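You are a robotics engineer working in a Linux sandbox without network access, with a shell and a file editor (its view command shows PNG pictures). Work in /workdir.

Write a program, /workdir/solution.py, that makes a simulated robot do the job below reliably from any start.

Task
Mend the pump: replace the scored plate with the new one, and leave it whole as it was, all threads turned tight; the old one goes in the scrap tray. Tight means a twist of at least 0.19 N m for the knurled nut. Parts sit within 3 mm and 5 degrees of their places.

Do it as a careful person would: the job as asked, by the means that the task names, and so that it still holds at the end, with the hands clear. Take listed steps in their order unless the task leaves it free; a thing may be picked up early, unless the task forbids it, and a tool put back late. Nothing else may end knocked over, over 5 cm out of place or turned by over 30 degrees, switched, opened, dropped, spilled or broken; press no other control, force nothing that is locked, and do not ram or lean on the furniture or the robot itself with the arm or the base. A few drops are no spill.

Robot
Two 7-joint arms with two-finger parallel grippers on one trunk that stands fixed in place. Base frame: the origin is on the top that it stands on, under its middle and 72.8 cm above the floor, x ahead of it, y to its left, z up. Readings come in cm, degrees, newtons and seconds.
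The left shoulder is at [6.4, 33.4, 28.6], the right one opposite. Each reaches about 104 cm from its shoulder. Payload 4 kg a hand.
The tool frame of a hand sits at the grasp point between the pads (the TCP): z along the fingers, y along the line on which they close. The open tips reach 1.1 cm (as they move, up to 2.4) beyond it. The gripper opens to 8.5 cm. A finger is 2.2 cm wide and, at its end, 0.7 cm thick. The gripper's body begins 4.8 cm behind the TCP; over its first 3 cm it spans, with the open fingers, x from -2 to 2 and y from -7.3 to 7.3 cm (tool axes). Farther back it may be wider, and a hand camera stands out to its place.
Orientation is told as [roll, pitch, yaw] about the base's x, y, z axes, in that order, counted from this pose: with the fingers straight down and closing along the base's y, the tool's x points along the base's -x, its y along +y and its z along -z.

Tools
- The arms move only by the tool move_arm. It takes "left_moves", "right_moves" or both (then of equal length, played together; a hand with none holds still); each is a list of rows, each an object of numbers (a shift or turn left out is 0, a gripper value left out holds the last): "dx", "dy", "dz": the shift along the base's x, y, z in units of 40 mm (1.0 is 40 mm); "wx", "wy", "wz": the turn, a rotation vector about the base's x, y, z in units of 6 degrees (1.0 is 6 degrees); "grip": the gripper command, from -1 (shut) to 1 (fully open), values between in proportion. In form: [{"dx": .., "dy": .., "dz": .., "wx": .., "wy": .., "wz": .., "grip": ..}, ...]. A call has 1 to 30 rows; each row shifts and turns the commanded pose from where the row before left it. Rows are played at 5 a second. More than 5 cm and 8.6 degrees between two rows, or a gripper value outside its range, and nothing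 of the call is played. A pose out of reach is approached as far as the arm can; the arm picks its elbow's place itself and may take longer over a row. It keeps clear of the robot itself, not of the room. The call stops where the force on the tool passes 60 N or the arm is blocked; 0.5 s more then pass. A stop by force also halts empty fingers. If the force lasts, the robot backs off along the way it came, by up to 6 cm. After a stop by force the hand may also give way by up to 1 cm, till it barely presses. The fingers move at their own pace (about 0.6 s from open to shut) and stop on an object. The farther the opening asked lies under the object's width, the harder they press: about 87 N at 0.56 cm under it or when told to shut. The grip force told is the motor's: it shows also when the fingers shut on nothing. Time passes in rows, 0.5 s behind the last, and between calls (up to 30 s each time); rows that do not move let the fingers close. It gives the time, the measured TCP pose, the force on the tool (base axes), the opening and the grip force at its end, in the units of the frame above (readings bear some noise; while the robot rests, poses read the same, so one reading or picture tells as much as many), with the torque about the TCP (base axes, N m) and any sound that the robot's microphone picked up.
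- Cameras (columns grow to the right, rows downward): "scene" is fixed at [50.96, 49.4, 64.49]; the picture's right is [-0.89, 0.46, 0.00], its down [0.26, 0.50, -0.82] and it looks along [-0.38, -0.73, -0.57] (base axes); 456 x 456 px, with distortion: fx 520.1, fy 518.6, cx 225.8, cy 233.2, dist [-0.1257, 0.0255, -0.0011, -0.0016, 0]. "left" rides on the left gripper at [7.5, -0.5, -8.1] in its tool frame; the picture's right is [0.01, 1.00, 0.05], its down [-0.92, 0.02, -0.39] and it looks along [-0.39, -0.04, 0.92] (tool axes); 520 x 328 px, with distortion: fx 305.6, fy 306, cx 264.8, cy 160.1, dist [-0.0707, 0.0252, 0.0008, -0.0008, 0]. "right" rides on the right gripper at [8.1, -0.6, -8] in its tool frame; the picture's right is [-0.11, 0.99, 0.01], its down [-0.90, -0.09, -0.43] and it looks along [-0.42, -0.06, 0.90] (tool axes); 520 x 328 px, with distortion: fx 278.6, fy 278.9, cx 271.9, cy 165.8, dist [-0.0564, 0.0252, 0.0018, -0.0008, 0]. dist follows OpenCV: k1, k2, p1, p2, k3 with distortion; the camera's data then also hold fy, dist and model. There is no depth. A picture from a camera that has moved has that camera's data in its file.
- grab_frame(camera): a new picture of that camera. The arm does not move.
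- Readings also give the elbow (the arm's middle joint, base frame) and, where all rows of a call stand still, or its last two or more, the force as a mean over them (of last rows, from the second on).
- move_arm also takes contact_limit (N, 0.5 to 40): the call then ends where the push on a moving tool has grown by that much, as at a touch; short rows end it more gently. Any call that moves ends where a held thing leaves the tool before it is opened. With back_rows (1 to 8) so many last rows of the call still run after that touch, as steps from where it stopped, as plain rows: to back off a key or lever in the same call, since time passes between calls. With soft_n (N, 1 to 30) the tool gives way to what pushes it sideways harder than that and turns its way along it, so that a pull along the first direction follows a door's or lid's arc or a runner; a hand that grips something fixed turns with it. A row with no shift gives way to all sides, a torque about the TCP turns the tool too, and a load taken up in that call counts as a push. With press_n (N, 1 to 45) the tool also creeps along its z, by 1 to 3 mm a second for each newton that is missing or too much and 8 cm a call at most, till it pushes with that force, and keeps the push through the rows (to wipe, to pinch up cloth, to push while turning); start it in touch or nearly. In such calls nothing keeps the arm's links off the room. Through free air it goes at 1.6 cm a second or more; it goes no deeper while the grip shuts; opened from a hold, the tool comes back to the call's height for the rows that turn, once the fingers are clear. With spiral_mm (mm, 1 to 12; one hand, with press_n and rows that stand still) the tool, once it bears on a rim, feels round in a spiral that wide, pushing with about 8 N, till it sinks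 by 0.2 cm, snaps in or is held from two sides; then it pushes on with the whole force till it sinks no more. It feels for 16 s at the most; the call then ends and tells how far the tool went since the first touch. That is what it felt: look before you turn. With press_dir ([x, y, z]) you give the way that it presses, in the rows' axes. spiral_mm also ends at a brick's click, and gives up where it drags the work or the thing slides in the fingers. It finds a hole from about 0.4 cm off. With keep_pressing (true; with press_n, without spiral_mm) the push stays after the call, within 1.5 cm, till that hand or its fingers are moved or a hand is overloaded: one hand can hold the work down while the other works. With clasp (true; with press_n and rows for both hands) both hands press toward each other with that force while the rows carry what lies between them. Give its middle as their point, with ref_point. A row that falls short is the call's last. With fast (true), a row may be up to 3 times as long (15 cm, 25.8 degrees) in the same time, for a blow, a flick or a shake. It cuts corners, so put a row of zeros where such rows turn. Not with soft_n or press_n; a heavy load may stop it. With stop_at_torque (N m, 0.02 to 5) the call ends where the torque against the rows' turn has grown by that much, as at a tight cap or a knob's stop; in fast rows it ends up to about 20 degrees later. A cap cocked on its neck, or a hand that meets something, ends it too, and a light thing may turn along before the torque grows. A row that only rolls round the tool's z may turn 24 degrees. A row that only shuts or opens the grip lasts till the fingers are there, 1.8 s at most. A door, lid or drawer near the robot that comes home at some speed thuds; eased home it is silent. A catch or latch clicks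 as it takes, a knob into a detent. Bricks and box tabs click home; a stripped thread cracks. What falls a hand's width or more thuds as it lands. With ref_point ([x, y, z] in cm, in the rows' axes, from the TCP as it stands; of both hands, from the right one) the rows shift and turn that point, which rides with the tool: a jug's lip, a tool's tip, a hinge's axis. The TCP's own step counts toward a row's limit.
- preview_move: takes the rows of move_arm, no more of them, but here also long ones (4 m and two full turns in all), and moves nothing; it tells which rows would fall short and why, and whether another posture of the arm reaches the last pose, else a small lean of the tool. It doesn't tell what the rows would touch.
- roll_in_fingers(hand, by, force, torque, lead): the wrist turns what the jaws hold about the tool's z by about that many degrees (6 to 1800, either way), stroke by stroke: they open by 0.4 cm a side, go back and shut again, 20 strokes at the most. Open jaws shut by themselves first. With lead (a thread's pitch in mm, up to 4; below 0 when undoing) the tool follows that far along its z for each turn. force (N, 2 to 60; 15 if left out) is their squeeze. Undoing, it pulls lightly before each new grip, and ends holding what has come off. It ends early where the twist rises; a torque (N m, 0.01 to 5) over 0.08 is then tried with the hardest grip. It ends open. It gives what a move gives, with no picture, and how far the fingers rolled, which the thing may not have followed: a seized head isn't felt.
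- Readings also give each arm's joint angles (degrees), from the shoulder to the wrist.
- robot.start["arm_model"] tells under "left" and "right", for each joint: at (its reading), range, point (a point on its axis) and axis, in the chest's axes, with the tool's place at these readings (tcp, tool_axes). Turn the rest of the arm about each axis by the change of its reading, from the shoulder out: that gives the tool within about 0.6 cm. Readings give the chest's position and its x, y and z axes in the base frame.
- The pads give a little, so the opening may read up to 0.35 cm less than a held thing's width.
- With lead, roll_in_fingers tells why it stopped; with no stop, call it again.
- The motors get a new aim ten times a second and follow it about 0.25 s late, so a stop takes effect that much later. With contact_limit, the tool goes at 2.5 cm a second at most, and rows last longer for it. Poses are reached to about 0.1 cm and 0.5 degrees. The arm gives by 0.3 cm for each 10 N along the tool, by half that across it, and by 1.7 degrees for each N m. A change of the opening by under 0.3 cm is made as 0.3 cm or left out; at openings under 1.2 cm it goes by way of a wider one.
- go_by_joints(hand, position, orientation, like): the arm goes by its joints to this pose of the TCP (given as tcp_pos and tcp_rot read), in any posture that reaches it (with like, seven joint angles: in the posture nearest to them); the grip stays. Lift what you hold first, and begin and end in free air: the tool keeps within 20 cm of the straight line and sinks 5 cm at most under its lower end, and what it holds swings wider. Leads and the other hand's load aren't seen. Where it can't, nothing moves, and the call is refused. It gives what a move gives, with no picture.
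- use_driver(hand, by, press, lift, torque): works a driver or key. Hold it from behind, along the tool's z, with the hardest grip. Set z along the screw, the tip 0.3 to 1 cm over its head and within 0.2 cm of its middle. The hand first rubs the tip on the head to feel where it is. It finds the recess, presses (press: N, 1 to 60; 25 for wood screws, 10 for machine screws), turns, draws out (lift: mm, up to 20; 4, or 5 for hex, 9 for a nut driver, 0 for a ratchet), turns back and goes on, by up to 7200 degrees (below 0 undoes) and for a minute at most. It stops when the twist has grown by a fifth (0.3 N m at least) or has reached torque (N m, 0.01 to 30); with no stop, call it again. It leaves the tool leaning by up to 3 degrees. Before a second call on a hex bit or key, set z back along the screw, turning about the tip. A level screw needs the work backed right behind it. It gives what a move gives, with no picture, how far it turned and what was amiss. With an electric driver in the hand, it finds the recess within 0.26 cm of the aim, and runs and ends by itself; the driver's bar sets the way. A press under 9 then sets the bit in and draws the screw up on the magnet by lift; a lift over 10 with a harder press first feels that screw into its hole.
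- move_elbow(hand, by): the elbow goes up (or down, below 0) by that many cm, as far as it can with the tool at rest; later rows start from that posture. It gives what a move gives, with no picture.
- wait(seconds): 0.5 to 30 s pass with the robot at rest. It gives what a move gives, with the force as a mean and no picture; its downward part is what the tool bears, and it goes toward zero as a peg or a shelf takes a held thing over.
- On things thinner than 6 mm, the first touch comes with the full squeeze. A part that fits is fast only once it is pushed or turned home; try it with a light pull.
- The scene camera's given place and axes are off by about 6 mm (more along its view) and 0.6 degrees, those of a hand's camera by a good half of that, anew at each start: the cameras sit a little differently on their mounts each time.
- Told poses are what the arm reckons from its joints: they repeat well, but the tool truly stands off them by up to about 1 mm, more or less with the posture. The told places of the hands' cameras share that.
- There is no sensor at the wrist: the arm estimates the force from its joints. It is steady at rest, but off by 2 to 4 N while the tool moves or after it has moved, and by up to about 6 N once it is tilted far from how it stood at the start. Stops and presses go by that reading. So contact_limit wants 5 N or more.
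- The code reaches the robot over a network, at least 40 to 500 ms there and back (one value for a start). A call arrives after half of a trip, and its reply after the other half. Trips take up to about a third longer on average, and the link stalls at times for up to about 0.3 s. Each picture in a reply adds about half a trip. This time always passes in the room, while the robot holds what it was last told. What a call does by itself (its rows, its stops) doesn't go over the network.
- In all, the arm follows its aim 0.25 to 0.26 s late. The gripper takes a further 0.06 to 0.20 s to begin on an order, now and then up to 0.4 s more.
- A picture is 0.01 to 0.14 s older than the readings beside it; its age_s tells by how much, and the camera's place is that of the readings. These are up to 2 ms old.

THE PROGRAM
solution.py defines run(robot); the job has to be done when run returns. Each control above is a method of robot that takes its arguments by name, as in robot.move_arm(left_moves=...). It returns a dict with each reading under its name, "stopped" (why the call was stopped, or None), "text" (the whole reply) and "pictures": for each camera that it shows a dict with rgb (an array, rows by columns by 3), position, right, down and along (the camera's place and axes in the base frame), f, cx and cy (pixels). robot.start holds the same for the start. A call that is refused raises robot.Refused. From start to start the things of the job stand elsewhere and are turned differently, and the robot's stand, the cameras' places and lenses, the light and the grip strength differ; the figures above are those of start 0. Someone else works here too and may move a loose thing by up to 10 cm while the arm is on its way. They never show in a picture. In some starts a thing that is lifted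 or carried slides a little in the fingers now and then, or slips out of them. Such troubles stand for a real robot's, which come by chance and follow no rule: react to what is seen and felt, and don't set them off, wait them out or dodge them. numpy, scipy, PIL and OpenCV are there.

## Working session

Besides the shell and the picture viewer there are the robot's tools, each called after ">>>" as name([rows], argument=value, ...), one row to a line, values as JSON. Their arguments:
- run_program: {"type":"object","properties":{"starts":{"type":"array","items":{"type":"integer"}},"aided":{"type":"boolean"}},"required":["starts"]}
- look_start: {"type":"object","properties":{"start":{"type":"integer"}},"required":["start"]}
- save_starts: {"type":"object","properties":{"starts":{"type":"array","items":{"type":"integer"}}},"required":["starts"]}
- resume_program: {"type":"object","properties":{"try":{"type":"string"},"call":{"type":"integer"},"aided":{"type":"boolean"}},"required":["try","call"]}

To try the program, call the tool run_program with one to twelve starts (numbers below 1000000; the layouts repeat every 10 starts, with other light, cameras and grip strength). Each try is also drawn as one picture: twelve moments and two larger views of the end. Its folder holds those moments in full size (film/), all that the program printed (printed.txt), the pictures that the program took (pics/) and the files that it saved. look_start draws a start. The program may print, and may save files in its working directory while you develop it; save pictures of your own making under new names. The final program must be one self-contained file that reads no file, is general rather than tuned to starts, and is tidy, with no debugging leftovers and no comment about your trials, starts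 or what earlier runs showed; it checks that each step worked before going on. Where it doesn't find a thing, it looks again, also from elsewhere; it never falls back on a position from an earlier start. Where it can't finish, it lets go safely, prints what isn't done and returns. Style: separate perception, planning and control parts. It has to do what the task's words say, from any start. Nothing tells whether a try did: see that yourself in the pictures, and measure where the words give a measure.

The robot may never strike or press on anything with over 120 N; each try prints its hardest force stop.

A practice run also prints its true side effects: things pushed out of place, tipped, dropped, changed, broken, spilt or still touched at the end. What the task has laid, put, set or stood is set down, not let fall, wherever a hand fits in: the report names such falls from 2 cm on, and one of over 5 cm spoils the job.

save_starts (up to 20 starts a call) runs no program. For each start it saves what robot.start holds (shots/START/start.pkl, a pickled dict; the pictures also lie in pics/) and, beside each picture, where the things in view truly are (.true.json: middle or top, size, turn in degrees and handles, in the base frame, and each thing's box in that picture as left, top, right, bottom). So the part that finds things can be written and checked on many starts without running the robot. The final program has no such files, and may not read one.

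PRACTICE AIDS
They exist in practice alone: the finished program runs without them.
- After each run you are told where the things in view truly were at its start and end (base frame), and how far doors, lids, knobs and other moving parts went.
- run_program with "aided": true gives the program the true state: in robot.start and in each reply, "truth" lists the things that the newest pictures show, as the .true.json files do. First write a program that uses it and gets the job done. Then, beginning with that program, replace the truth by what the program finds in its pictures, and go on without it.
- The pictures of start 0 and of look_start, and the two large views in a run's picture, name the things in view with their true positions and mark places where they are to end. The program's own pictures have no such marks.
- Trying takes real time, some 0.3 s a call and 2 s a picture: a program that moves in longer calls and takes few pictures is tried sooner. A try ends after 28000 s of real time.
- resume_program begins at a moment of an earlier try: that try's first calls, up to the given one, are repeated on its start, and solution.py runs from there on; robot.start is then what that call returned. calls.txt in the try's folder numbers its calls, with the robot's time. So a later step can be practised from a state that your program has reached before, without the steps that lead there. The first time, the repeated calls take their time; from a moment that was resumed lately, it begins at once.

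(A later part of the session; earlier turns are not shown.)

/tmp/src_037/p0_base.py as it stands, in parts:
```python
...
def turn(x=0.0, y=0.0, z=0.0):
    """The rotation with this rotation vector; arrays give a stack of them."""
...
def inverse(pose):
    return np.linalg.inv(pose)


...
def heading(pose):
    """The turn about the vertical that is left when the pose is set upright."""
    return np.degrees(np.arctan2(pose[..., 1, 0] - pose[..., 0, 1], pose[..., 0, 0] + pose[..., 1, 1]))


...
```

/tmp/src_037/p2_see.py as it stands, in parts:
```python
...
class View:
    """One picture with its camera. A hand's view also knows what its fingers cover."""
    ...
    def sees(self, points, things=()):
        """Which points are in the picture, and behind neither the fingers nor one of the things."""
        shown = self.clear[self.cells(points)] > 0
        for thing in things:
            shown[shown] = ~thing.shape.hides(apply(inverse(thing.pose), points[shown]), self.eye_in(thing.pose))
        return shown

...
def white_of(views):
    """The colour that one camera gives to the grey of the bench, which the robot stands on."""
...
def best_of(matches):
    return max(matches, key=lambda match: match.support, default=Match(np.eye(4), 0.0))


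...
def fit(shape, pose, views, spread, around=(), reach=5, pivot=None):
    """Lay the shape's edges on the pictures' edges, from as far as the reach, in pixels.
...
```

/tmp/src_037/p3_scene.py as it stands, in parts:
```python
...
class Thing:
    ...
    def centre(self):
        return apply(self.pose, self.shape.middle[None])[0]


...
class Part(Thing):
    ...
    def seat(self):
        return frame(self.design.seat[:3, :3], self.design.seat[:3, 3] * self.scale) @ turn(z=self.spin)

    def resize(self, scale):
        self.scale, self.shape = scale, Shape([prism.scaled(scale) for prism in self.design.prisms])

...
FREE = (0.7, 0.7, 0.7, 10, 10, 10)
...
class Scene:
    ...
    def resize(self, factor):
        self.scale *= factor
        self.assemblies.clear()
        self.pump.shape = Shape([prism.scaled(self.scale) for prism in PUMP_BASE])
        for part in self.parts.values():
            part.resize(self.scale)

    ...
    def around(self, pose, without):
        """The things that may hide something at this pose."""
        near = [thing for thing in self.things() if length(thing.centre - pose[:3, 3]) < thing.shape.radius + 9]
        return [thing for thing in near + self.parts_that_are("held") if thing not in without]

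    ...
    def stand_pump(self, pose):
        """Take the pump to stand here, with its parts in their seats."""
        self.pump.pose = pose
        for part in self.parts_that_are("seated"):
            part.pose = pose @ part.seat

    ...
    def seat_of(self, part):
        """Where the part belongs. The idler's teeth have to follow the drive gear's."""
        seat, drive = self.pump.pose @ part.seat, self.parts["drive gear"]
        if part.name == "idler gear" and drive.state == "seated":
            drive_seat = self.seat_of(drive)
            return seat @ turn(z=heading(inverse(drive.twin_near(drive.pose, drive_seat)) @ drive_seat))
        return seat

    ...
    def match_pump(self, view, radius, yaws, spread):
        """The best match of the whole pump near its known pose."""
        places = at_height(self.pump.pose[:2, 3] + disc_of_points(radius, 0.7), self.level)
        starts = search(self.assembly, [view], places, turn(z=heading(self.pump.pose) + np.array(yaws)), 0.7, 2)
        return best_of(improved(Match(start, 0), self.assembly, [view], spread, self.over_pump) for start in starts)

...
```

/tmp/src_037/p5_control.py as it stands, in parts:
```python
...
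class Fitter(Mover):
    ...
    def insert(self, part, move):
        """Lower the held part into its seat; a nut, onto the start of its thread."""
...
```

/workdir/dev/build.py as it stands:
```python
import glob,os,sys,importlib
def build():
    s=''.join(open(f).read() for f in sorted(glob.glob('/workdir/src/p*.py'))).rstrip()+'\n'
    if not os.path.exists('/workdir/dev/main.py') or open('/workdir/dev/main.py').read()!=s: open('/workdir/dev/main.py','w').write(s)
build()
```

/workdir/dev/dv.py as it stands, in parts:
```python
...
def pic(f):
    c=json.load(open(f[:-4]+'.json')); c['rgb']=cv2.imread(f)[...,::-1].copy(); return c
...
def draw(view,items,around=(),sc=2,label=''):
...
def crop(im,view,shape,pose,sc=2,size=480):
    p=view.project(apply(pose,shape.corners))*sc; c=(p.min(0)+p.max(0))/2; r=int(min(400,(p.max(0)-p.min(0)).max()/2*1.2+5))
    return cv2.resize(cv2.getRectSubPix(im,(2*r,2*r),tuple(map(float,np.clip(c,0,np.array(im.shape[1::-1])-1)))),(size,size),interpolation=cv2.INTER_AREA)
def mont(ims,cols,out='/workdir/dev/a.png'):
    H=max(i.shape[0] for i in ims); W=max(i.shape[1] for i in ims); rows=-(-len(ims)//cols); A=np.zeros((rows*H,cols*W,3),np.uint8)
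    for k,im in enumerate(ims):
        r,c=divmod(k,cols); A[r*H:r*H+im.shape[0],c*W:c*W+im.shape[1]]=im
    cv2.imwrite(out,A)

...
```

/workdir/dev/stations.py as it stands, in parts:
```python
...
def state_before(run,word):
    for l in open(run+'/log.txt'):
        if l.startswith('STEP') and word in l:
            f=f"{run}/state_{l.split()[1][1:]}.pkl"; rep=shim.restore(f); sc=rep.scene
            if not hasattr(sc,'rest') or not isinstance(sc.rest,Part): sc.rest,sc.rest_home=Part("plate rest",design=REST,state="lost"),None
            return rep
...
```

View /workdir/dev/a.png

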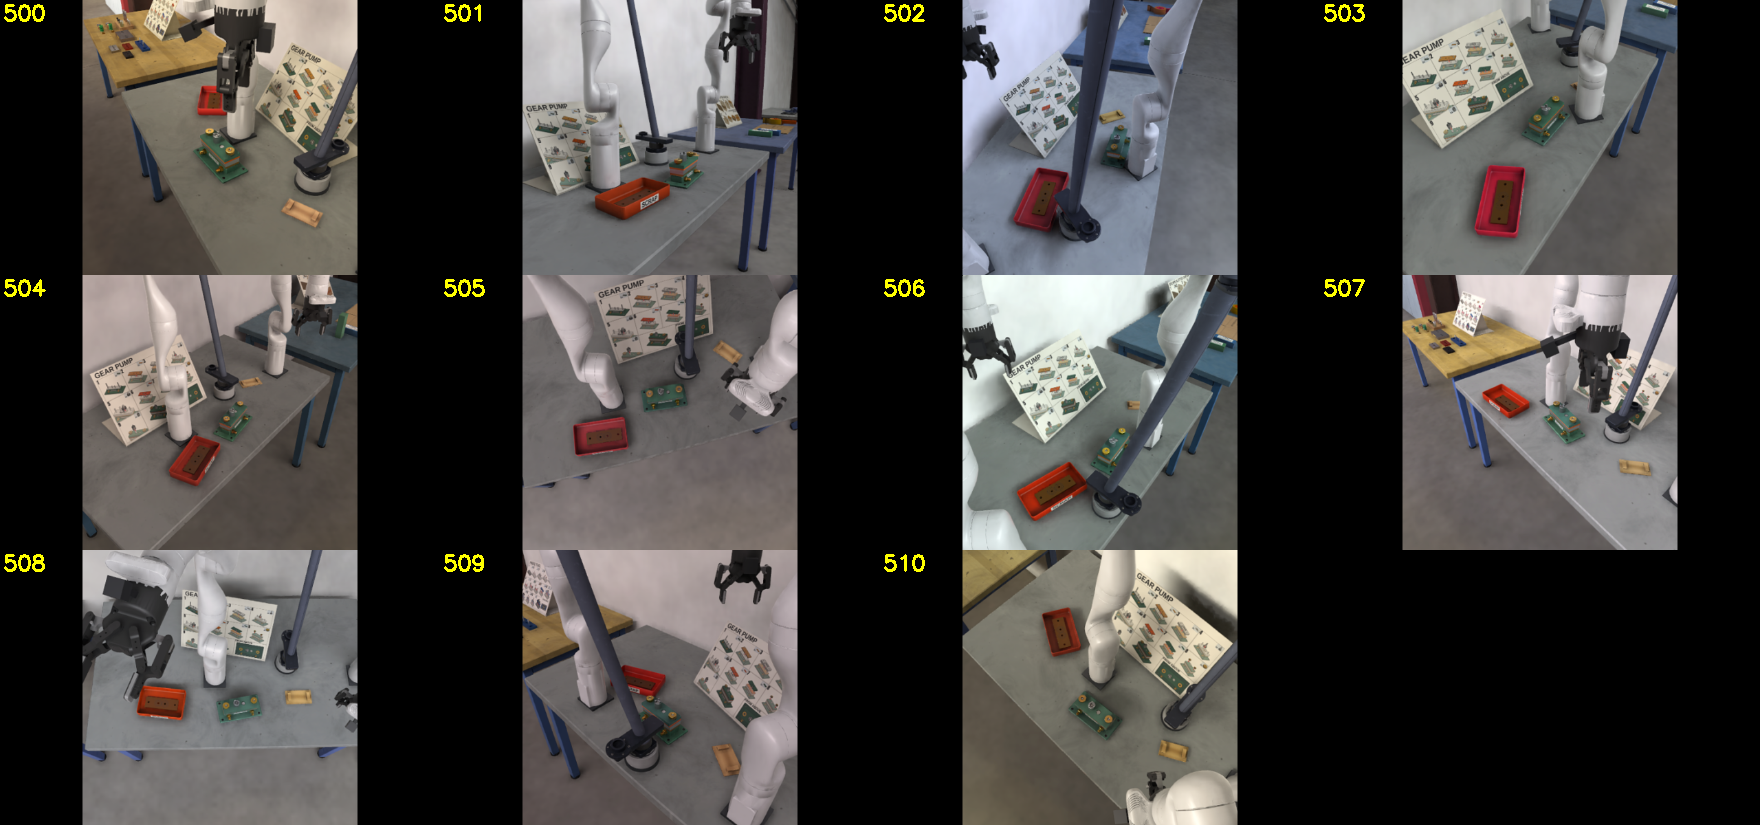

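```bash
cd /workdir && sed -n 205,216p src/p1_shapes.py; sed -n 75,125p runs/037_start507/calls.txt | awk '{printf "%s:%s ",$1,substr($4,1,4)}'; echo; ls runs/037_start507/pics | grep png | sort -n | sed -n '1,45p' | tr '\n' ' '; ls runs/037_start507/pics | grep png | sort -n | tail -16 | tr '\n' ' '; echo; cat > /tmp/cs.py <<'EOF'
import glob,re,numpy as np
for f in sorted(glob.glob('runs/03[56]_start*/log.txt')):
    o=[]
    for l in open(f):
        m=re.match(r' +(\d+)_\w+.png (spot|spot_held) coupling \w+ ([\d.]+)/([\d.]+).* (\w+) \(.*yaw ([-\d.]+)',l)
        if m: o.append(f"{m[5][0]}{(float(m[6])+60)%120-60:.0f}")
    print(f[5:-8],*o)
EOF
python /tmp/cs.py
```

```text
    *spokes(10, [(1.03, 0.166), (1.43, 0.204), (1.665, 0.03)], 0, 1.42, "black"),
]
SHAFT = [cylinder(1.11, 3.085, 5.44, "grey", bevel=0.13)]
NUT = [cylinder(2.61, 0.54, 1.48, "brass", bevel=0.09), cylinder(1.4, 0, 0.54, "brass"), cylinder(0.88, 0, 1.48)]
COUPLING = [
    cylinder(2.44, 0.04, 2.42, "grey", bevel=0.09),
    cylinder(1.22, 0.04, 2.42),
    *spokes(3, [(0.715, 0.26), (1.12, 0.26)], 2.42, 3.04, "grey"),
]


@dataclass
75:prev 76:move 77:move 78:grab 79:move 80:move 81:grab 82:move 83:move 84:move 85:move 86:move 87:move 88:move 89:grab 90:prev 91:move 92:move 93:grab 94:move 95:grab 96:move 97:move 98:move 99:grab 100:prev 101:move 102:grab 103:move 104:move 105:move 106:grab 107:move 108:prev 109:move 110:move 111:grab 112:move 113:move 114:move 115:move 116:grab 117:move 118:move 119:move 120:move 121:grab 122:move 123:grab 124:move 125:move 
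000_left.png 000_right.png 000_scene.png 009_scene.png 013_left.png 015_left.png 018_left.png 020_left.png 027_right.png 030_right.png 032_right.png 035_right.png 043_right.png 064_left.png 069_left.png 072_left.png 076_left.png 080_left.png 085_left.png 090_left.png 094_left.png 099_left.png 103_left.png 112_left.png 116_left.png 118_left.png 123_left.png 126_left.png 131_left.png 136_left.png 142_left.png 147_left.png 149_left.png 154_left.png 157_left.png 159_left.png 161_left.png 163_left.png 165_left.png 168_left.png 170_left.png 172_left.png 176_left.png 182_left.png 186_left.png 1252_left.png 1254_left.png 1256_left.png 1261_left.png 1266_left.png 1270_left.png 1275_left.png 1278_left.png 1281_left.png 1284_left.png 1292_left.png 1296_left.png 1301_left.png 1312_left.png 1316_left.png 1319_left.png 
035_start333 s-1 s-1 h-2 h-1 l-0 l-1 l-1 h-1 h-2 s-0
035_start413 s-1 s-1 h-1 h-0 l-0 l0 l-1 h-1 h-1 s0
035_start420 s-1 s-1 h-1 h-1 l-1 l-1 l-1 h-1 h-1 s-1
035_start421 s0 s3 h1 h0 l0 l0 l0 l0 h0 h1 s3
035_start422 s1 s-2 h-1 h-1 l0 l0 l-0 h-0 h-0 s-0
035_start424 s-1 s-0 h-1 h-0 l-0 l-1 l-1 h-1 h0 s-0
035_start425 s-1 s-1 h-0 h2 h0 l-0
035_start426 s-1 s-1 h1 h1 l0 l0 l1 h0 h-1 s0
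035_start427 s0 s3 h1 h0 l-0 l-0 l-1 h-0 h-2 s-1
035_start428 s-1 s-0 h-1 h-1 l-2 l-1 l0 h1 h-0 s-1
035_start429 s-0 s-1 h0 h1 l-0 l-1 l-1 h-1 h-1 s-1
035_start438 s-0 s-0 h-1 h-1 l-2 l-1 l-2 h-0 h-2 s0
036_start440 s-0 s-1 h-0 h-1 l-0
036_start441 s-0 s1 h2 h0 l-0 l-0 l-0 h-2 h-1 s-1
036_start442 s-0 s-1 h1 h-1 h-1 l0 l0 l0 h-0 h1 s1
036_start443 s-1 s-1 h-1 h-1 l-0 l-1 l-1 h-1 h-1 s-1
036_start444 s-0 s-1 h-1 h-1 l0
036_start445 s0 s-1 h0 h2 l0 l-0 l-0 h-0 h0 s-1
036_start446 s0 s-0 h0 h0 l-0 l-0 l-0 h0 h0 s2
036_start447 s0 s0 h-1 h0 l0 l0 l-0 h0 h0 s-0
036_start448 s1 s1 h1 h1 l1 l1 l1 h-1 h-0 s-0
036_start449 s0 s-0 h0 h1 l0 l-1 l-1 h-1 h-0 s-2
036_start450 s-1 s-1 h-1 h-1 l-0 l-1 l-1 h-1 h-0 s-1
036_start455 s-0 s-0 h-0 h0 l-0 l-0 l-0 h-0 h0 s2
```

```bash
cd /workdir && cat > /tmp/v4.py <<'EOF'
import sys; sys.path.insert(0,'/workdir/dev')
from dv import *
ims=[]
for k in (112,116,118,123,126,1275,1278,1281,1284,1292,1296,1301):
    im=cv2.imread(f'runs/037_start507/pics/{k:03d}_left.png')[90:328,130:430]; im=cv2.resize(im,None,fx=1.4,fy=1.4,interpolation=cv2.INTER_CUBIC); cv2.putText(im,str(k),(3,20),0,0.7,(0,255,255),2); ims.append(im)
mont(ims,4)
EOF
python /tmp/v4.py
```

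```text
(no output)
```

View /workdir/dev/a.png

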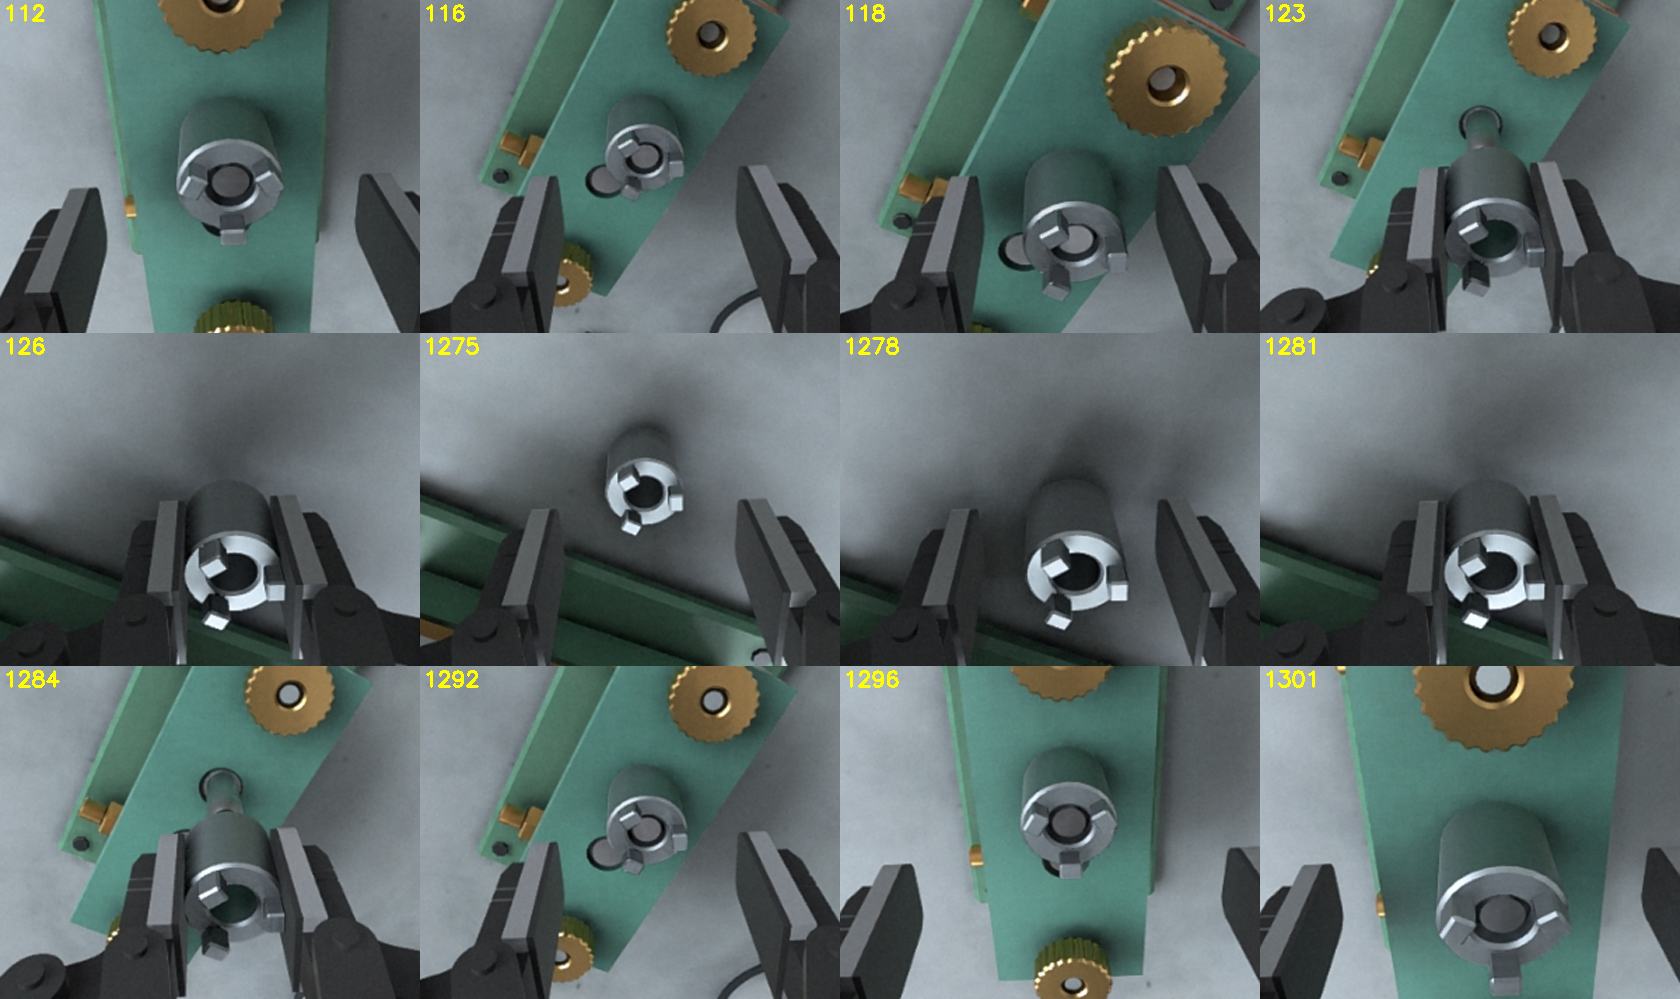

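```bash
cd /workdir && cat > /tmp/v5.py <<'EOF'
import sys; sys.path.insert(0,'/workdir/dev')
from stations import *
rep=state_before('runs/036_start447','set_up'); sc=rep.scene; p=sc.parts['coupling']
run='runs/037_start507'; W=white_of([View(pic(f'{run}/pics/{k:03d}_left.png')) for k in (13,15,18,20)])
ims=[]
for k in (64,69,72,76,80,85,90,94,99,103,112,116,118,1292,1296,1301,1312):
    v=View(pic(f'{run}/pics/{k:03d}_left.png'),W)
    if not v.sees(p.centre[None])[0]: continue
    m=sc.match_pump(v,5,np.arange(-20,21,4),FREE)
    if m.support<0.4: print(k,'no'); continue
    sc.stand_pump(m.pose); seat=sc.seat_of(p)
    c=best_of(fit(p.shape,seat@turn(z=s),[v],(0.1,0.1,0.03,0,0,5),sc.around(seat,[p]),4) for s in (-9,0,9))
    print(k,shim.P(M,m.pose),round(m.support,2),'spin',round(float(heading(inverse(seat)@c.pose)),1),(inverse(seat)@c.pose)[:3,3].round(2),round(c.support,2))
    if k>110: ims.append(crop(draw(v,[(p.shape,c.pose)],sc=4),v,p.shape,c.pose,4,360))
mont(ims,4)
EOF
python /tmp/v5.py
```

```text
64 (14.65,-16.85,-0.13 h82.0 t0.6) 0.65 spin -0.7 [ 0. -0.  0.] 0.64
69 (14.34,-17.14,-0.16 h82.1 t0.8) 0.69 spin 0.3 [ 0.01  0.01 -0.  ] 0.64
72 (14.64,-17.45,-0.11 h82.0 t0.6) 0.67 spin 0.2 [0. 0. 0.] 0.66
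76 (15.21,-17.39,-0.10 h82.0 t0.6) 0.61 spin 1.5 [ 0.   -0.01  0.  ] 0.64
80 (15.37,-17.02,0.00 h82.0 t0.3) 0.65 spin -0.2 [ 0.02 -0.02  0.  ] 0.56
85 (15.14,-16.84,-0.11 h82.0 t0.5) 0.63 spin -0.2 [ 0.   -0.01  0.  ] 0.62
99 (14.87,-17.47,-0.14 h82.0 t0.6) 0.63 spin -1.5 [-0.04  0.    0.  ] 0.65
103 (14.88,-17.43,-0.15 h82.0 t0.6) 0.58 spin -0.9 [-0.04  0.    0.02] 0.58
112 (17.85,-15.93,-0.09 h81.9 t0.6) 0.59 spin -1.9 [-0.02  0.01  0.01] 0.64
116 (18.01,-15.99,-0.11 h81.9 t0.6) 0.62 spin -0.3 [0.   0.01 0.  ] 0.68
118 (18.04,-15.96,-0.10 h81.9 t0.6) 0.61 spin -0.7 [0.01 0.02 0.01] 0.63
1292 (18.02,-15.97,-0.15 h81.8 t0.7) 0.62 spin -0.9 [0.02 0.02 0.  ] 0.64
1296 (17.85,-15.91,-0.15 h81.8 t0.7) 0.62 spin -2.0 [-0.    0.02  0.  ] 0.67
1301 (17.85,-15.78,-0.07 h82.0 t0.4) 0.55 spin 1.9 [0.01 0.01 0.01] 0.61
1312 (14.81,-17.54,-0.16 h81.9 t0.8) 0.56 spin -4.8 [-0.03  0.05  0.01] 0.62
```

View /workdir/dev/a.png

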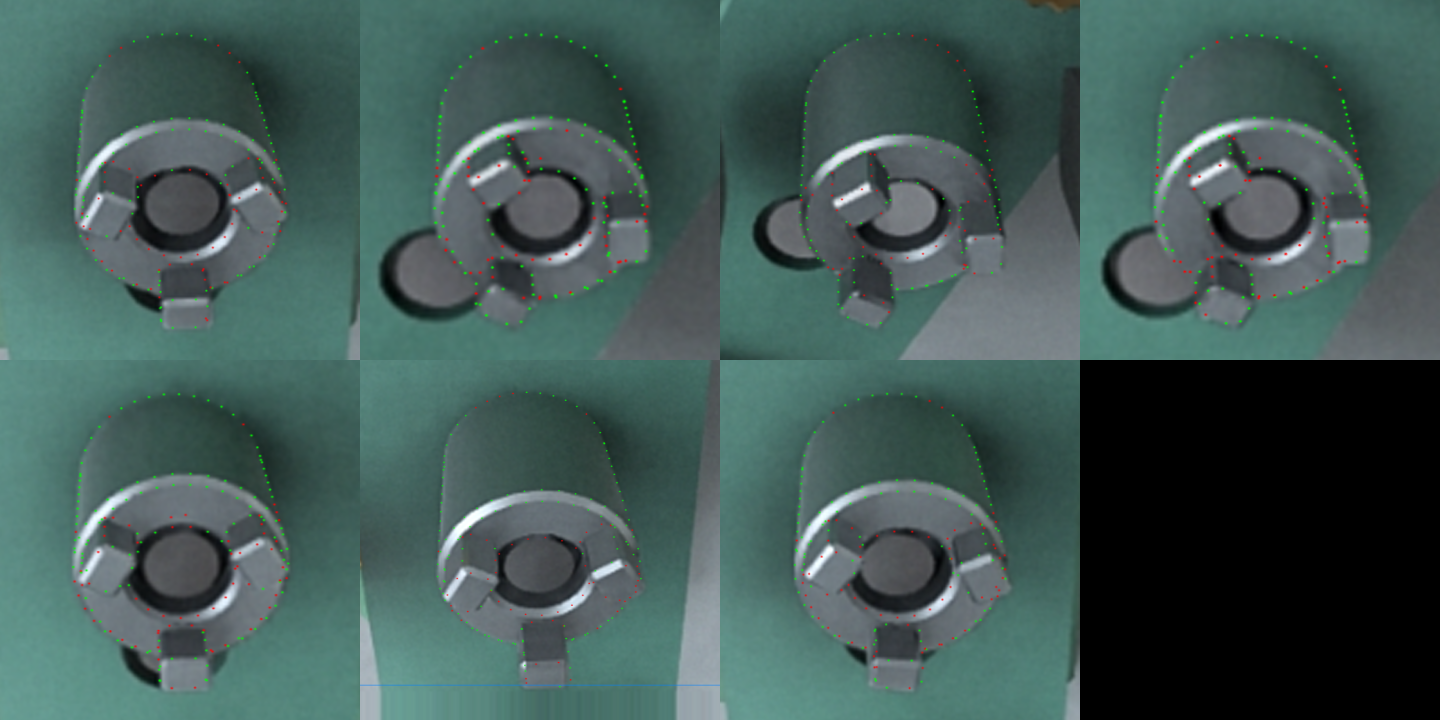

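```bash
cd /workdir; cmp solution.py /tmp/solution_037.py && echo same; wc -l src/*.py; cat src/p6_job.py
```

```text
same
   126 src/p0_base.py
   294 src/p1_shapes.py
   305 src/p2_see.py
   602 src/p3_scene.py
   463 src/p4_plan.py
   817 src/p5_control.py
   123 src/p6_job.py
  2730 total
# ======================================================================================
# The job
# ======================================================================================

STRIP_ORDER = ["coupling", "first nut", "second nut", "cover", "seal plate", "idler gear", "drive gear", "gear case"]


class Repair(Fitter):
    """The steps of the repair."""

    def __init__(self, robot):
        super().__init__(robot)
        self.home = self.station = None

    def find_things(self):
        scene = self.scene
        if scene.pump.pose is None:
            self.find_pump()
        self.use(self.planner.station().hand or self.arm.hand)
        self.home = scene.pump.pose
        self.find_tray()
        new_plate = scene.parts["new plate"]
        self.find(new_plate)
        new_plate.pose = new_plate.twin_near(new_plate.pose, scene.pump.pose)
        scene.rest_home = scene.rest.pose
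        scene.map_bench(self.overviews, scene.things([new_plate]))

    def set_up(self):
        """Stand the pump where one hand can work on it, and keep room on the bench for its parts."""
        self.station = self.planner.station()
        if not np.isfinite(self.station.cost):
            self.station = Move(0, self.arm.hand, goal=self.home)
        self.take_station()
        self.reserve_room(self.station.hand)

    def reserve_room(self, hand):
        """The parts that can roll get the best places, unless that leaves no room for a plate."""
        places = {"scored plate": "tray", "new plate": "seat"}
        errands = [(part, places.get(name, "bench")) for name, part in self.scene.parts.items()]
        if not self.planner.reserve(sorted(errands, key=lambda errand: not errand[0].is_round), hand):
            self.planner.reserve([errand for errand in errands if not errand[0].is_round], hand)

    def take_station(self):
        """Slide the pump to its station, unless it stands near there and well within the hand's reach."""
        scene, hand = self.scene, self.station.hand
        cost = self.planner.station_cost(Terrain(scene, scene.whole_pump), hand, scene.pump.pose)
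        self.slide_pump(self.station.goal, 1.2 if np.isfinite(cost) else 0.5)
        self.use(hand)

    def take_off(self, part):
        if part.is_nut and not self.held:
            self.take_station()
        self.bring(part, "bench")
        self.planner.reserved.pop(part, None)

    def scrap(self, part):
        if not self.held or self.scene.tray.pose is None:
            self.find_tray()
        self.bring(part, "tray")
        self.find_tray()
        if not self.scene.is_at(part, "tray"):
            raise Mishap(f"the {part.name} isn't in the tray")

    def fit(self, part):
        self.planner.reserved.clear()
        if part.name == "new plate" and part.state == "loose":
            self.find(part)  # for where its rest is by now
        self.bring(part, "seat")
        if part.is_nut:
            self.take_station()
            self.tighten(part)

    def put_back(self):
        for slack in (0.15, 0.17, 0.2):
            self.slide_pump(self.home, slack)

    def put_rest_back(self):
        """The rest is light, and the new plate may have dragged or knocked it."""
        if self.scene.rest_home is not None:
            if not self.held:
                self.find_rest()
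            self.bring(self.scene.rest, "home")

    def steps(self):
        parts = self.scene.parts
        return [
            ("look round", self.survey),
            ("find the pump, the scrap tray and the new plate", self.find_things),
            ("make room for the work", self.set_up),
            *[(f"take off the {name}", self.take_off, parts[name]) for name in STRIP_ORDER],
            ("put the scored plate in the scrap tray", self.scrap, parts["scored plate"]),
            *[(f"fit the {name}", self.fit, parts[name]) for name in ["new plate", *reversed(STRIP_ORDER)]],
            ("stand the pump where it stood", self.put_back),
            ("see that the plate rest stands where it stood", self.put_rest_back),
            ("draw the hand back", self.withdraw),
        ]

    def give_up(self):
        """Set down what is held, on the bench or else right here, and draw the hand back."""
        with contextlib.suppress(*self.troubles):
            self.recover()
            if self.held:
                self.attempt(self.bring, self.held, "bench")
        with contextlib.suppress(*self.troubles):
            if self.held:
                self.arm.feel_to(shift(z=-self.arm.pose[2, 3]) @ self.arm.pose)
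                self.let_go(self.held)
        with contextlib.suppress(*self.troubles):
            if self.arm:
                self.attempt(self.withdraw)


def run(robot):
    repair = Repair(robot)
    steps = repair.steps()
    for done, (_, *step) in enumerate(steps):
        try:
            repair.attempt(*step)
        except repair.troubles as trouble:
            repair.give_up()
            print(f"Stopped, as {trouble}. Not done: " + "; ".join(words for words, *_ in steps[done:]) + ".")
            return
    print("The pump is mended.")
```

```bash
cd /workdir; cat src/p5_control.py | sed -n 1,420p
```

```text
# ======================================================================================
# Control
# ======================================================================================

class Mishap(Exception):
    """A step did not work, and may be tried anew."""


class Missing(Mishap):
    """A search of the whole bench was in vain."""


class OutOfReach(Mishap):
    """The arm has no way to a pose, and stays in free air."""


READY, FOLDED = (9.5, 71.6, 98.9), (-8.0, 40.0, 60.0)  # the bends of shoulder, elbow and wrist
STILL = {"dx": 0.0}
TIGHT = 0.19  # N m
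# The camera's side, its distance, and how far beside the pump it is aimed.
CALIBRATION_LOOKS = [(-135, 21, 2), (-90, 33, -11), (-45, 21, -4), (45, 21, 4), (90, 33, 11), (135, 21, -2)]


def rows_through(poses):
    steps = [np.r_[(end - start)[:3, 3] / 4, rotation_between(start, end) / 6] for start, end in zip(poses, poses[1:])]
    return [dict(zip(("dx", "dy", "dz", "wx", "wy", "wz"), step.tolist())) for step in steps]


def paced(way, pace, turn_pace=8.0, most=None):
    """Poses along the way, one for each row. Downward it goes slowly enough for a stop by force to be gentle."""
    legs = list(zip(way, way[1:]))
    times = np.cumsum([0] + [max(*np.divide(difference(start, end), (pace, turn_pace)), (start - end)[2, 3] / 1.2, 1e-6)
                             for start, end in legs])
    count = min(int(np.ceil(times[-1])), most or np.inf)
    marks = np.interp(np.linspace(0, times[-1], count + 1), times, np.arange(len(way)))
    return [between(*legs[int(mark)], [mark % 1])[0] for mark in marks[:-1]] + [way[-1]]


class Arm:
    """One arm with its gripper and its camera."""

    def __init__(self, robot, hand):
        self.robot, self.hand = robot, hand
        self.read(robot.start)
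        self.mount = inverse(self.pose) @ View(robot.start["pictures"][hand]).pose
        self.azimuth = bearing(self.pose[:2, 3] - COLUMNS[hand])  # a direction in which it is known to have room
        self.sense = np.sign(robot.start["arm_model"][hand]["axis"][0][2])
        self.white, self.correction, self.level = None, np.eye(4), None
        self.loaded, self.pressed = False, 0.0

    def read(self, reply):
        position, angles, self.opening, self.squeeze, force, moment, self.joints = (
            reply[f"{self.hand}_{name}"]
            for name in ("tcp_pos", "tcp_rot", "grip_width", "gripper_force", "ft_force", "moment", "joint angles"))
        self.pose = frame(Rotation.from_euler("xyz", angles, degrees=True).as_matrix() * [-1, 1, -1], position)
        self.push, self.twist = force[2], moment[2]

    def look(self):
        picture = self.robot.grab_frame(camera=self.hand)["pictures"][self.hand]
        return View(picture, self.white, self.correction, self.pose, self.opening)

    def wait(self, seconds):
        self.read(self.robot.wait(seconds=seconds))

    def stand(self, bends):
        """Go by the joints into a posture high above the bench. The robot doesn't always find the way at once."""
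        pitches = np.cumsum(bends)
        up, out = np.array([UPPER_ARM, FOREARM, WRIST_TO_TCP]) @ direction(pitches)
        pose = (shift(*COLUMNS[self.hand], SHOULDER_LEVEL) @ turn(z=self.azimuth) @ shift(out, 0, up)
                @ turn(y=pitches[2] - 180) @ FINGERS_DOWN)
        for twist in (0, 10, -10, 25, -25):
            angles = Rotation.from_matrix((pose @ turn(z=-twist))[:3, :3] * [-1, 1, -1]).as_euler("xyz", degrees=True)
            like = np.array([self.sense * self.azimuth, bends[0], 0, bends[1], 0, bends[2], self.sense * twist])
            with contextlib.suppress(self.robot.Refused):
                return self.read(self.robot.go_by_joints(hand=self.hand, position=pose[:3, 3].tolist(),
                                                         orientation=angles.tolist(), like=like.tolist()))
        raise Mishap(f"the {self.hand} arm finds no way to its posture")

    def climb(self):
        """Go straight up from wherever the tool is, and then into the working posture."""
        self.follow([self.pose, shift(z=max(38 - self.pose[2, 3], 0)) @ self.pose], 3.0)
        self.stand(READY)

    def play(self, rows, **options):
        """Play rows. Tells whether they ran to their end."""
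        for first in range(0, len(rows), 30):
            reply = self.robot.move_arm(**{f"{self.hand}_moves": rows[first:first + 30]}, **options)
            self.read(reply)
            if self.loaded and (self.squeeze < 3 or "left the tool" in (reply["stopped"] or "")):
                self.loaded = False
                raise Mishap("a part slipped out of the fingers")
            if reply["stopped"]:
                self.pressed = 0.0
                return False
        return True

    def grip(self, opening):
        """Move the fingers, and stop pressing. Tells by how much the twist on the tool fell as they moved."""
        before = self.twist
        self.play([{"grip": float(2 * opening / FULLY_OPEN - 1)}, STILL])
        fall = before - self.twist
        if self.pressed:
            self.aim_lower(-self.pressed)
        return fall

    def can_follow(self, way):
        rows = rows_through(paced(way, 3.0, most=30))
        return "fall short" not in self.robot.preview_move(**{f"{self.hand}_moves": rows})["text"]

    def follow(self, way, pace, turn_pace=8.0, **options):
        return self.play(rows_through(paced(way, pace, turn_pace)) + [STILL], **options)

    def go(self, target, pace=1.2, within=0.06):
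        """Go straight to a pose, and make up for what is missed."""
        for _ in range(3):
            distance, angle = difference(self.pose, target)
            if distance < within and angle < 7 * within:
                return
            if not self.follow([self.pose, target], pace):
                raise Mishap("the arm was stopped")
        if difference(self.pose, target)[0] > within + 0.3:
            raise Mishap("the arm fell short")

    def feel_to(self, target, pace=0.3):
        """Go straight to a pose, or till something is in the way. Tells how far off it stays."""
        while True:
            before = self.pose
            arrived = self.follow([self.pose, target], pace, contact_limit=9)
            if arrived or difference(before, target)[0] - difference(self.pose, target)[0] < 0.12:
                return difference(self.pose, target)[0]

    def ease_to(self, target, slack, spin):
        """Slide a held part along its pins to a pose, wriggling it where it catches. Tells whether it got there."""
        for width in (0.1, 0.13, 0.2, 0.28, 0.2):
            if self.feel_to(target, 0.4) < slack + width:
                return True
            phases = np.arange(0, 721, 45)
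            swell = np.sin(np.radians(phases / 4)) ** 2
            x, y = 1.3 * width * swell * direction(phases).T
            pivot = shift(*self.pose[:3, 3])
            wriggle = (shift(x, y, np.clip((target - self.pose)[2, 3], -0.25, 0.15)) @ pivot
                       @ turn(z=spin * width * swell * np.sin(np.radians(1.5 * phases))) @ inverse(pivot) @ self.pose)
            self.play(rows_through([self.pose, *wriggle]))
        return False

    def roll(self, angle, turn_pace=8.4, **options):
        """Turn the tool about its own axis, anticlockwise from above. Tells whether it went all the way."""
        return self.follow(self.pose @ turn(z=-np.linspace(0, angle, 4)), 1.0, turn_pace, **options)

    def press(self, force):
        """Bear down with about this force, unless what is under the tool gives way."""
        height, wanted = self.pose[2, 3], self.push + force
        while wanted - self.push > 4 and self.pressed < force / 17 and self.pose[2, 3] > height - 0.15:
            self.aim_lower(min((wanted - self.push) / 25, 0.7))
            if not self.pressed:
                raise Mishap("the arm was stopped")

    def aim_lower(self, depth):
        """Aim the tool lower than it can go. The arm gives like a spring, and splays outward unless aimed inward."""
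        self.pressed += depth
        inward = unit(COLUMNS[self.hand] - self.pose[:2, 3])
        self.play(rows_through([np.eye(4), shift(*0.28 * depth * inward, -depth)]))

    @property
    def wrist_is_straight(self):
        return abs(self.joints[5]) < 14

    def lift_elbow(self):
        """Rolling the tool swings the elbow out to the side, which straightens the wrist. Bring it back up if need be."""
        if abs(self.joints[2]) > (10 if self.wrist_is_straight else 25):
            self.read(self.robot.move_elbow(hand=self.hand, by=15))


class Mover:
    """Moves one hand at a time about the bench, and looks at things with it."""

    def __init__(self, robot):
        self.robot = robot
        self.arms = {hand: Arm(robot, hand) for hand in COLUMNS}
        self.arm = None  # the one in use; the other is folded out of its way
        self.held, self.grasp = None, None
        self.scene = Scene()
        self.planner = Planner(self.scene)
        self.overviews = []
        self.balks = 0  # how often in a row the arm had no way
        self.pump_seen_by = None  # the arm that has seen the pump since it was last touched

    @property
    def load(self):
        return apply(inverse(self.grasp), self.held.shape.hull) if self.held else NO_LOAD

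    def unfold(self, hand):
        """Bring an arm into its working posture, and the other out of its way. This also rights a wrist that is bent over."""
        if self.arm is not self.arms[hand] or (self.arm.joints[5] < 0 and not self.held):
            if self.arm:
                self.withdraw()
                self.arm.stand(FOLDED)
            self.arm = self.arms[hand]
            self.arm.stand(READY)

    def use(self, hand):
        self.unfold(hand)
        if self.arm.level is None:
            self.calibrate()
        self.scene.level = self.arm.level

    def withdraw(self):
        place = COLUMNS[self.arm.hand] + 38 * direction(self.arm.azimuth)
        self.travel(shift(*place, 42) @ turn(z=self.arm.azimuth) @ FINGERS_DOWN)

    def above(self, tool, opening=None):
        return Terrain(self.scene).above(tool, opening or self.arm.opening, self.load, wary=False)

    @contextlib.contextmanager
    def trying(self, tool):
        """If something goes wrong at this pose of the tool, the planner is to shun it."""
        try:
            yield
        except Mishap:
            self.planner.refused.append((self.arm.hand, tool))
            raise

    def travel(self, goal, within=0.3):
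        """Go to a pose in free air."""
        arm = self.arm
        arm.lift_elbow()
        ways = Terrain(self.scene).routes(arm.hand, arm.pose, goal, arm.opening, self.load)
        with self.trying(goal):
            way = next(filter(arm.can_follow, ways), None)
            self.balks = self.balks + 1 if way is None else 0
            if self.balks % 6 == 5 and not self.held:  # its own posture may hem it in
                arm.climb()
            if way is None:
                raise OutOfReach("the arm has no way to where it is needed")
            if not arm.follow(way, 2.0 if self.held else 3.0):
                raise Mishap("the arm was stopped")
            if arm.wrist_is_straight:
                arm.lift_elbow()
            arm.go(goal, within=within)

    def look(self):
        for view in self.overviews:
            view.forget()
        if self.held:
            self.held.pose = self.arm.pose @ inverse(self.grasp)
        return self.arm.look()

    def look_at(self, target, distance, facing=None):
        arm = self.arm
        for _ in range(5):
            cost, tool = self.planner.viewpoint(arm.hand, arm.pose, arm.mount, self.load, target, distance, facing)
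            if not np.isfinite(cost):
                break
            with contextlib.suppress(OutOfReach):
                self.travel(tool)
                if not self.held and arm.opening < FULLY_OPEN - 0.5:
                    arm.grip(FULLY_OPEN)
                return self.look()
        raise OutOfReach("the arm can't get a look")

    def hand_to_see(self, target):
        def cost(arm):
            look = self.planner.viewpoint(arm.hand, arm.pose, arm.mount, NO_LOAD, target, 25)[0]
            return look + self.planner.CHANGE_OF_HANDS * (arm is not self.arm)
        return (self.arm if self.held else min(self.arms.values(), key=cost)).hand

    def survey(self):
        """Look all round from high up, with each hand in turn, and map the bench."""
        for arm in self.arms.values():
            arm.climb()
            arm.stand(FOLDED)
        views = [View(self.robot.grab_frame(camera="scene")["pictures"]["scene"])]
        views[0].white = white_of(views)
        for arm in self.arms.values():
            arm.stand(READY)
            for angle in (-135, 90, 90, 90):
                arm.roll(angle)
                views.append(arm.look())
            arm.roll(-135)
            arm.stand(FOLDED)
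            arm.white = white_of(views[-4:])
            for view in views[-4:]:
                view.white = arm.white
        self.arm, self.overviews = None, views
        self.scene.map_bench(views, [])

    def feel_bench(self):
        """The bench's height as the hand in use reckons it."""
        arm = self.arm
        tool = self.planner.bare_spot(arm.hand, arm.pose)
        arm.grip(3.0)
        self.travel(shift(z=2.5) @ tool)
        if arm.feel_to(shift(z=-2.5) @ tool) < 0.3:
            raise Mishap("the bench wasn't felt")
        level = arm.pose[2, 3] - fingertip(arm.opening)
        arm.go(shift(z=3) @ arm.pose, within=0.3)
        return level

    def calibrate(self):
        """Find how the camera of the hand in use sits, by looks all round the pump; at first, the pump's size too."""
        arm, scene = self.arm, self.scene
        first = all(other.level is None for other in self.arms.values())
        scene.level = self.feel_bench()
        scene.move_pump(scene.on_bench(scene.pump.pose))
        views = []
        for side, distance, aside in CALIBRATION_LOOKS:
            facing = bearing(scene.pump.centre[:2] - COLUMNS[arm.hand]) + side
            views.append(self.look_at(scene.pump.centre + at_height(aside * direction(facing + 90), 0), distance, facing))
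        self.overviews += views
        sightings = scene.pump_sightings(views)
        if len(sightings) >= 4:
            arm.correction, pose, size = calibrate(sightings, scene.assembly, scene.on_bench(sightings[0][1]), 0.04 * first)
            scene.resize(size)
            scene.stand_pump(pose)
        elif first:
            scene.forget_pump()
            raise Mishap("the pump wasn't seen from enough sides")
        arm.level, self.pump_seen_by = scene.level, None

    def check_pump(self, view):
        self.pump_seen_by = self.arm if self.scene.spot_pump(view) else None
        if not self.pump_seen_by:
            raise Mishap("the pump isn't where it was")

    def look_at_pump(self):
        """Make sure of the pump's pose, from other sides if need be."""
        scene = self.scene
        facings = [None, *heading(scene.pump.pose) + np.array([0, 90, 180, 270])]
        if not any(scene.spot_pump(self.look_at(scene.pump.centre, 28, facing)) for facing in facings):
            raise Mishap("the pump isn't to be seen")
        self.pump_seen_by = self.arm

    def find_pump(self):
        scene = self.scene
        hints = scene.sightings(scene.assembly, self.overviews, scene.level, np.arange(0, 360, 10))[:4]
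        for pose in hints + [shift(*place, scene.level) for place in scene.bench.stations([25, 0])]:
            target = pose[:3, 3] + 4 * UP
            self.unfold(self.hand_to_see(target))
            view = self.look_at(target, 30)
            scene.stand_pump(scene.on_bench(pose))
            match = scene.match_pump(view, 14, np.arange(0, 360, 8), FREE)
            if match.support > SURE and tilt(match.pose) < 8 and abs(match.pose[2, 3]) < 5:
                scene.stand_pump(scene.on_bench(match.pose))
                scene.map_bench(self.overviews + [view], scene.things())
                return
            scene.forget_pump()
        raise Mishap("the pump isn't to be seen")

    def find_tray(self):
        """Look for the tray where it was or seems to be, from several sides; else all over the bench."""
        scene = self.scene
        hinted = scene.tray.pose is not None or scene.spot_tray(self.overviews)
        for place in [scene.tray.centre[:2]] if hinted else scene.bench.stations(scene.pump.centre):
            target, views = np.append(place, scene.level + TRAY_HEIGHT), []
            self.use(self.hand_to_see(target))
            for facing in (None, 0, 120, 240) if hinted else (None,):
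                views.append(self.look_at(target, 32, facing))
                views[-1].clear = views[-1].sight_past(scene.parts_that_are("held"))
                if scene.spot_tray(views):
                    self.overviews += views
                    return
        scene.tray.pose = None
        raise Mishap("the scrap tray isn't to be seen")

    def find_rest(self):
        """Look for the new plate's rest where it was last, and then all over the bench."""
        scene = self.scene

        def shows_near(target, radius):
            self.use(self.hand_to_see(target))
            return scene.spot_rest([self.look_at(target, 30)], target, radius)

        for place in [scene.rest.centre, *at_height(scene.bench.stations(scene.rest.centre + 5), scene.level)]:
            with contextlib.suppress(OutOfReach):
                if shows_near(place, 22) and shows_near(scene.rest.centre, 6):
                    return
        raise Missing("the plate rest isn't to be seen on the bench")

    def find(self, part):
        """Look for a part: where it was last or seems to be, and then all over the bench."""
        scene, dismissed = self.scene, []
        if part.pose is None:
            hints = scene.sightings(part.shape, self.overviews, scene.level + 1, np.arange(0, 180, 10))[:4]
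        else:
            hints = [part.pose]
        targets = [pose[:3, 3] for pose in hints or [scene.pump.pose]]
        for target in targets + list(at_height(scene.bench.stations(targets[0] + 5), scene.level)):
            views, matches = self.seek(part, target, 30, 22)
            for match in distinct(dismissed + matches, 2)[len(dismissed):][:3]:
                dismissed.append(match)
                if part.is_round or match.support < BEYOND_DOUBT:
                    match = best_of(self.seek(part, replace(part, pose=match.pose).centre, 21, 1.5)[1])
                if match.support > (SEEN if part.is_round else SURE):
                    scene.place(part, match.pose)
                    scene.spot_neighbours(part, views)
                    scene.spot_rest(views, part.centre, part.shape.radius + 6)  # it may bar the fingers
                    self.overviews += views
                    return
        raise Missing(f"the {part.name} isn't to be seen on the bench")

    def seek(self, part, target, distance, radius):
        """Looks from all round a target, and the matches of a part in them. For a plate, one clear look will do."""
        views, matches = [], []
        self.use(self.hand_to_see(target))
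        outward = bearing(target[:2] - COLUMNS[self.arm.hand])
        for facings in ([None], outward + np.array([-115, 0, 115])):
            for facing in facings:
                with contextlib.suppress(OutOfReach):
                    views.append(self.look_at(target, distance, facing))
            if len(views) > part.is_round:
                matches = self.scene.locate(part, views, target, radius)
            if best_of(matches).support > BEYOND_DOUBT:
                break
        return views, matches


class Fitter(Mover):
    """Handles the pump's parts."""
    ATTEMPTS = 16
```

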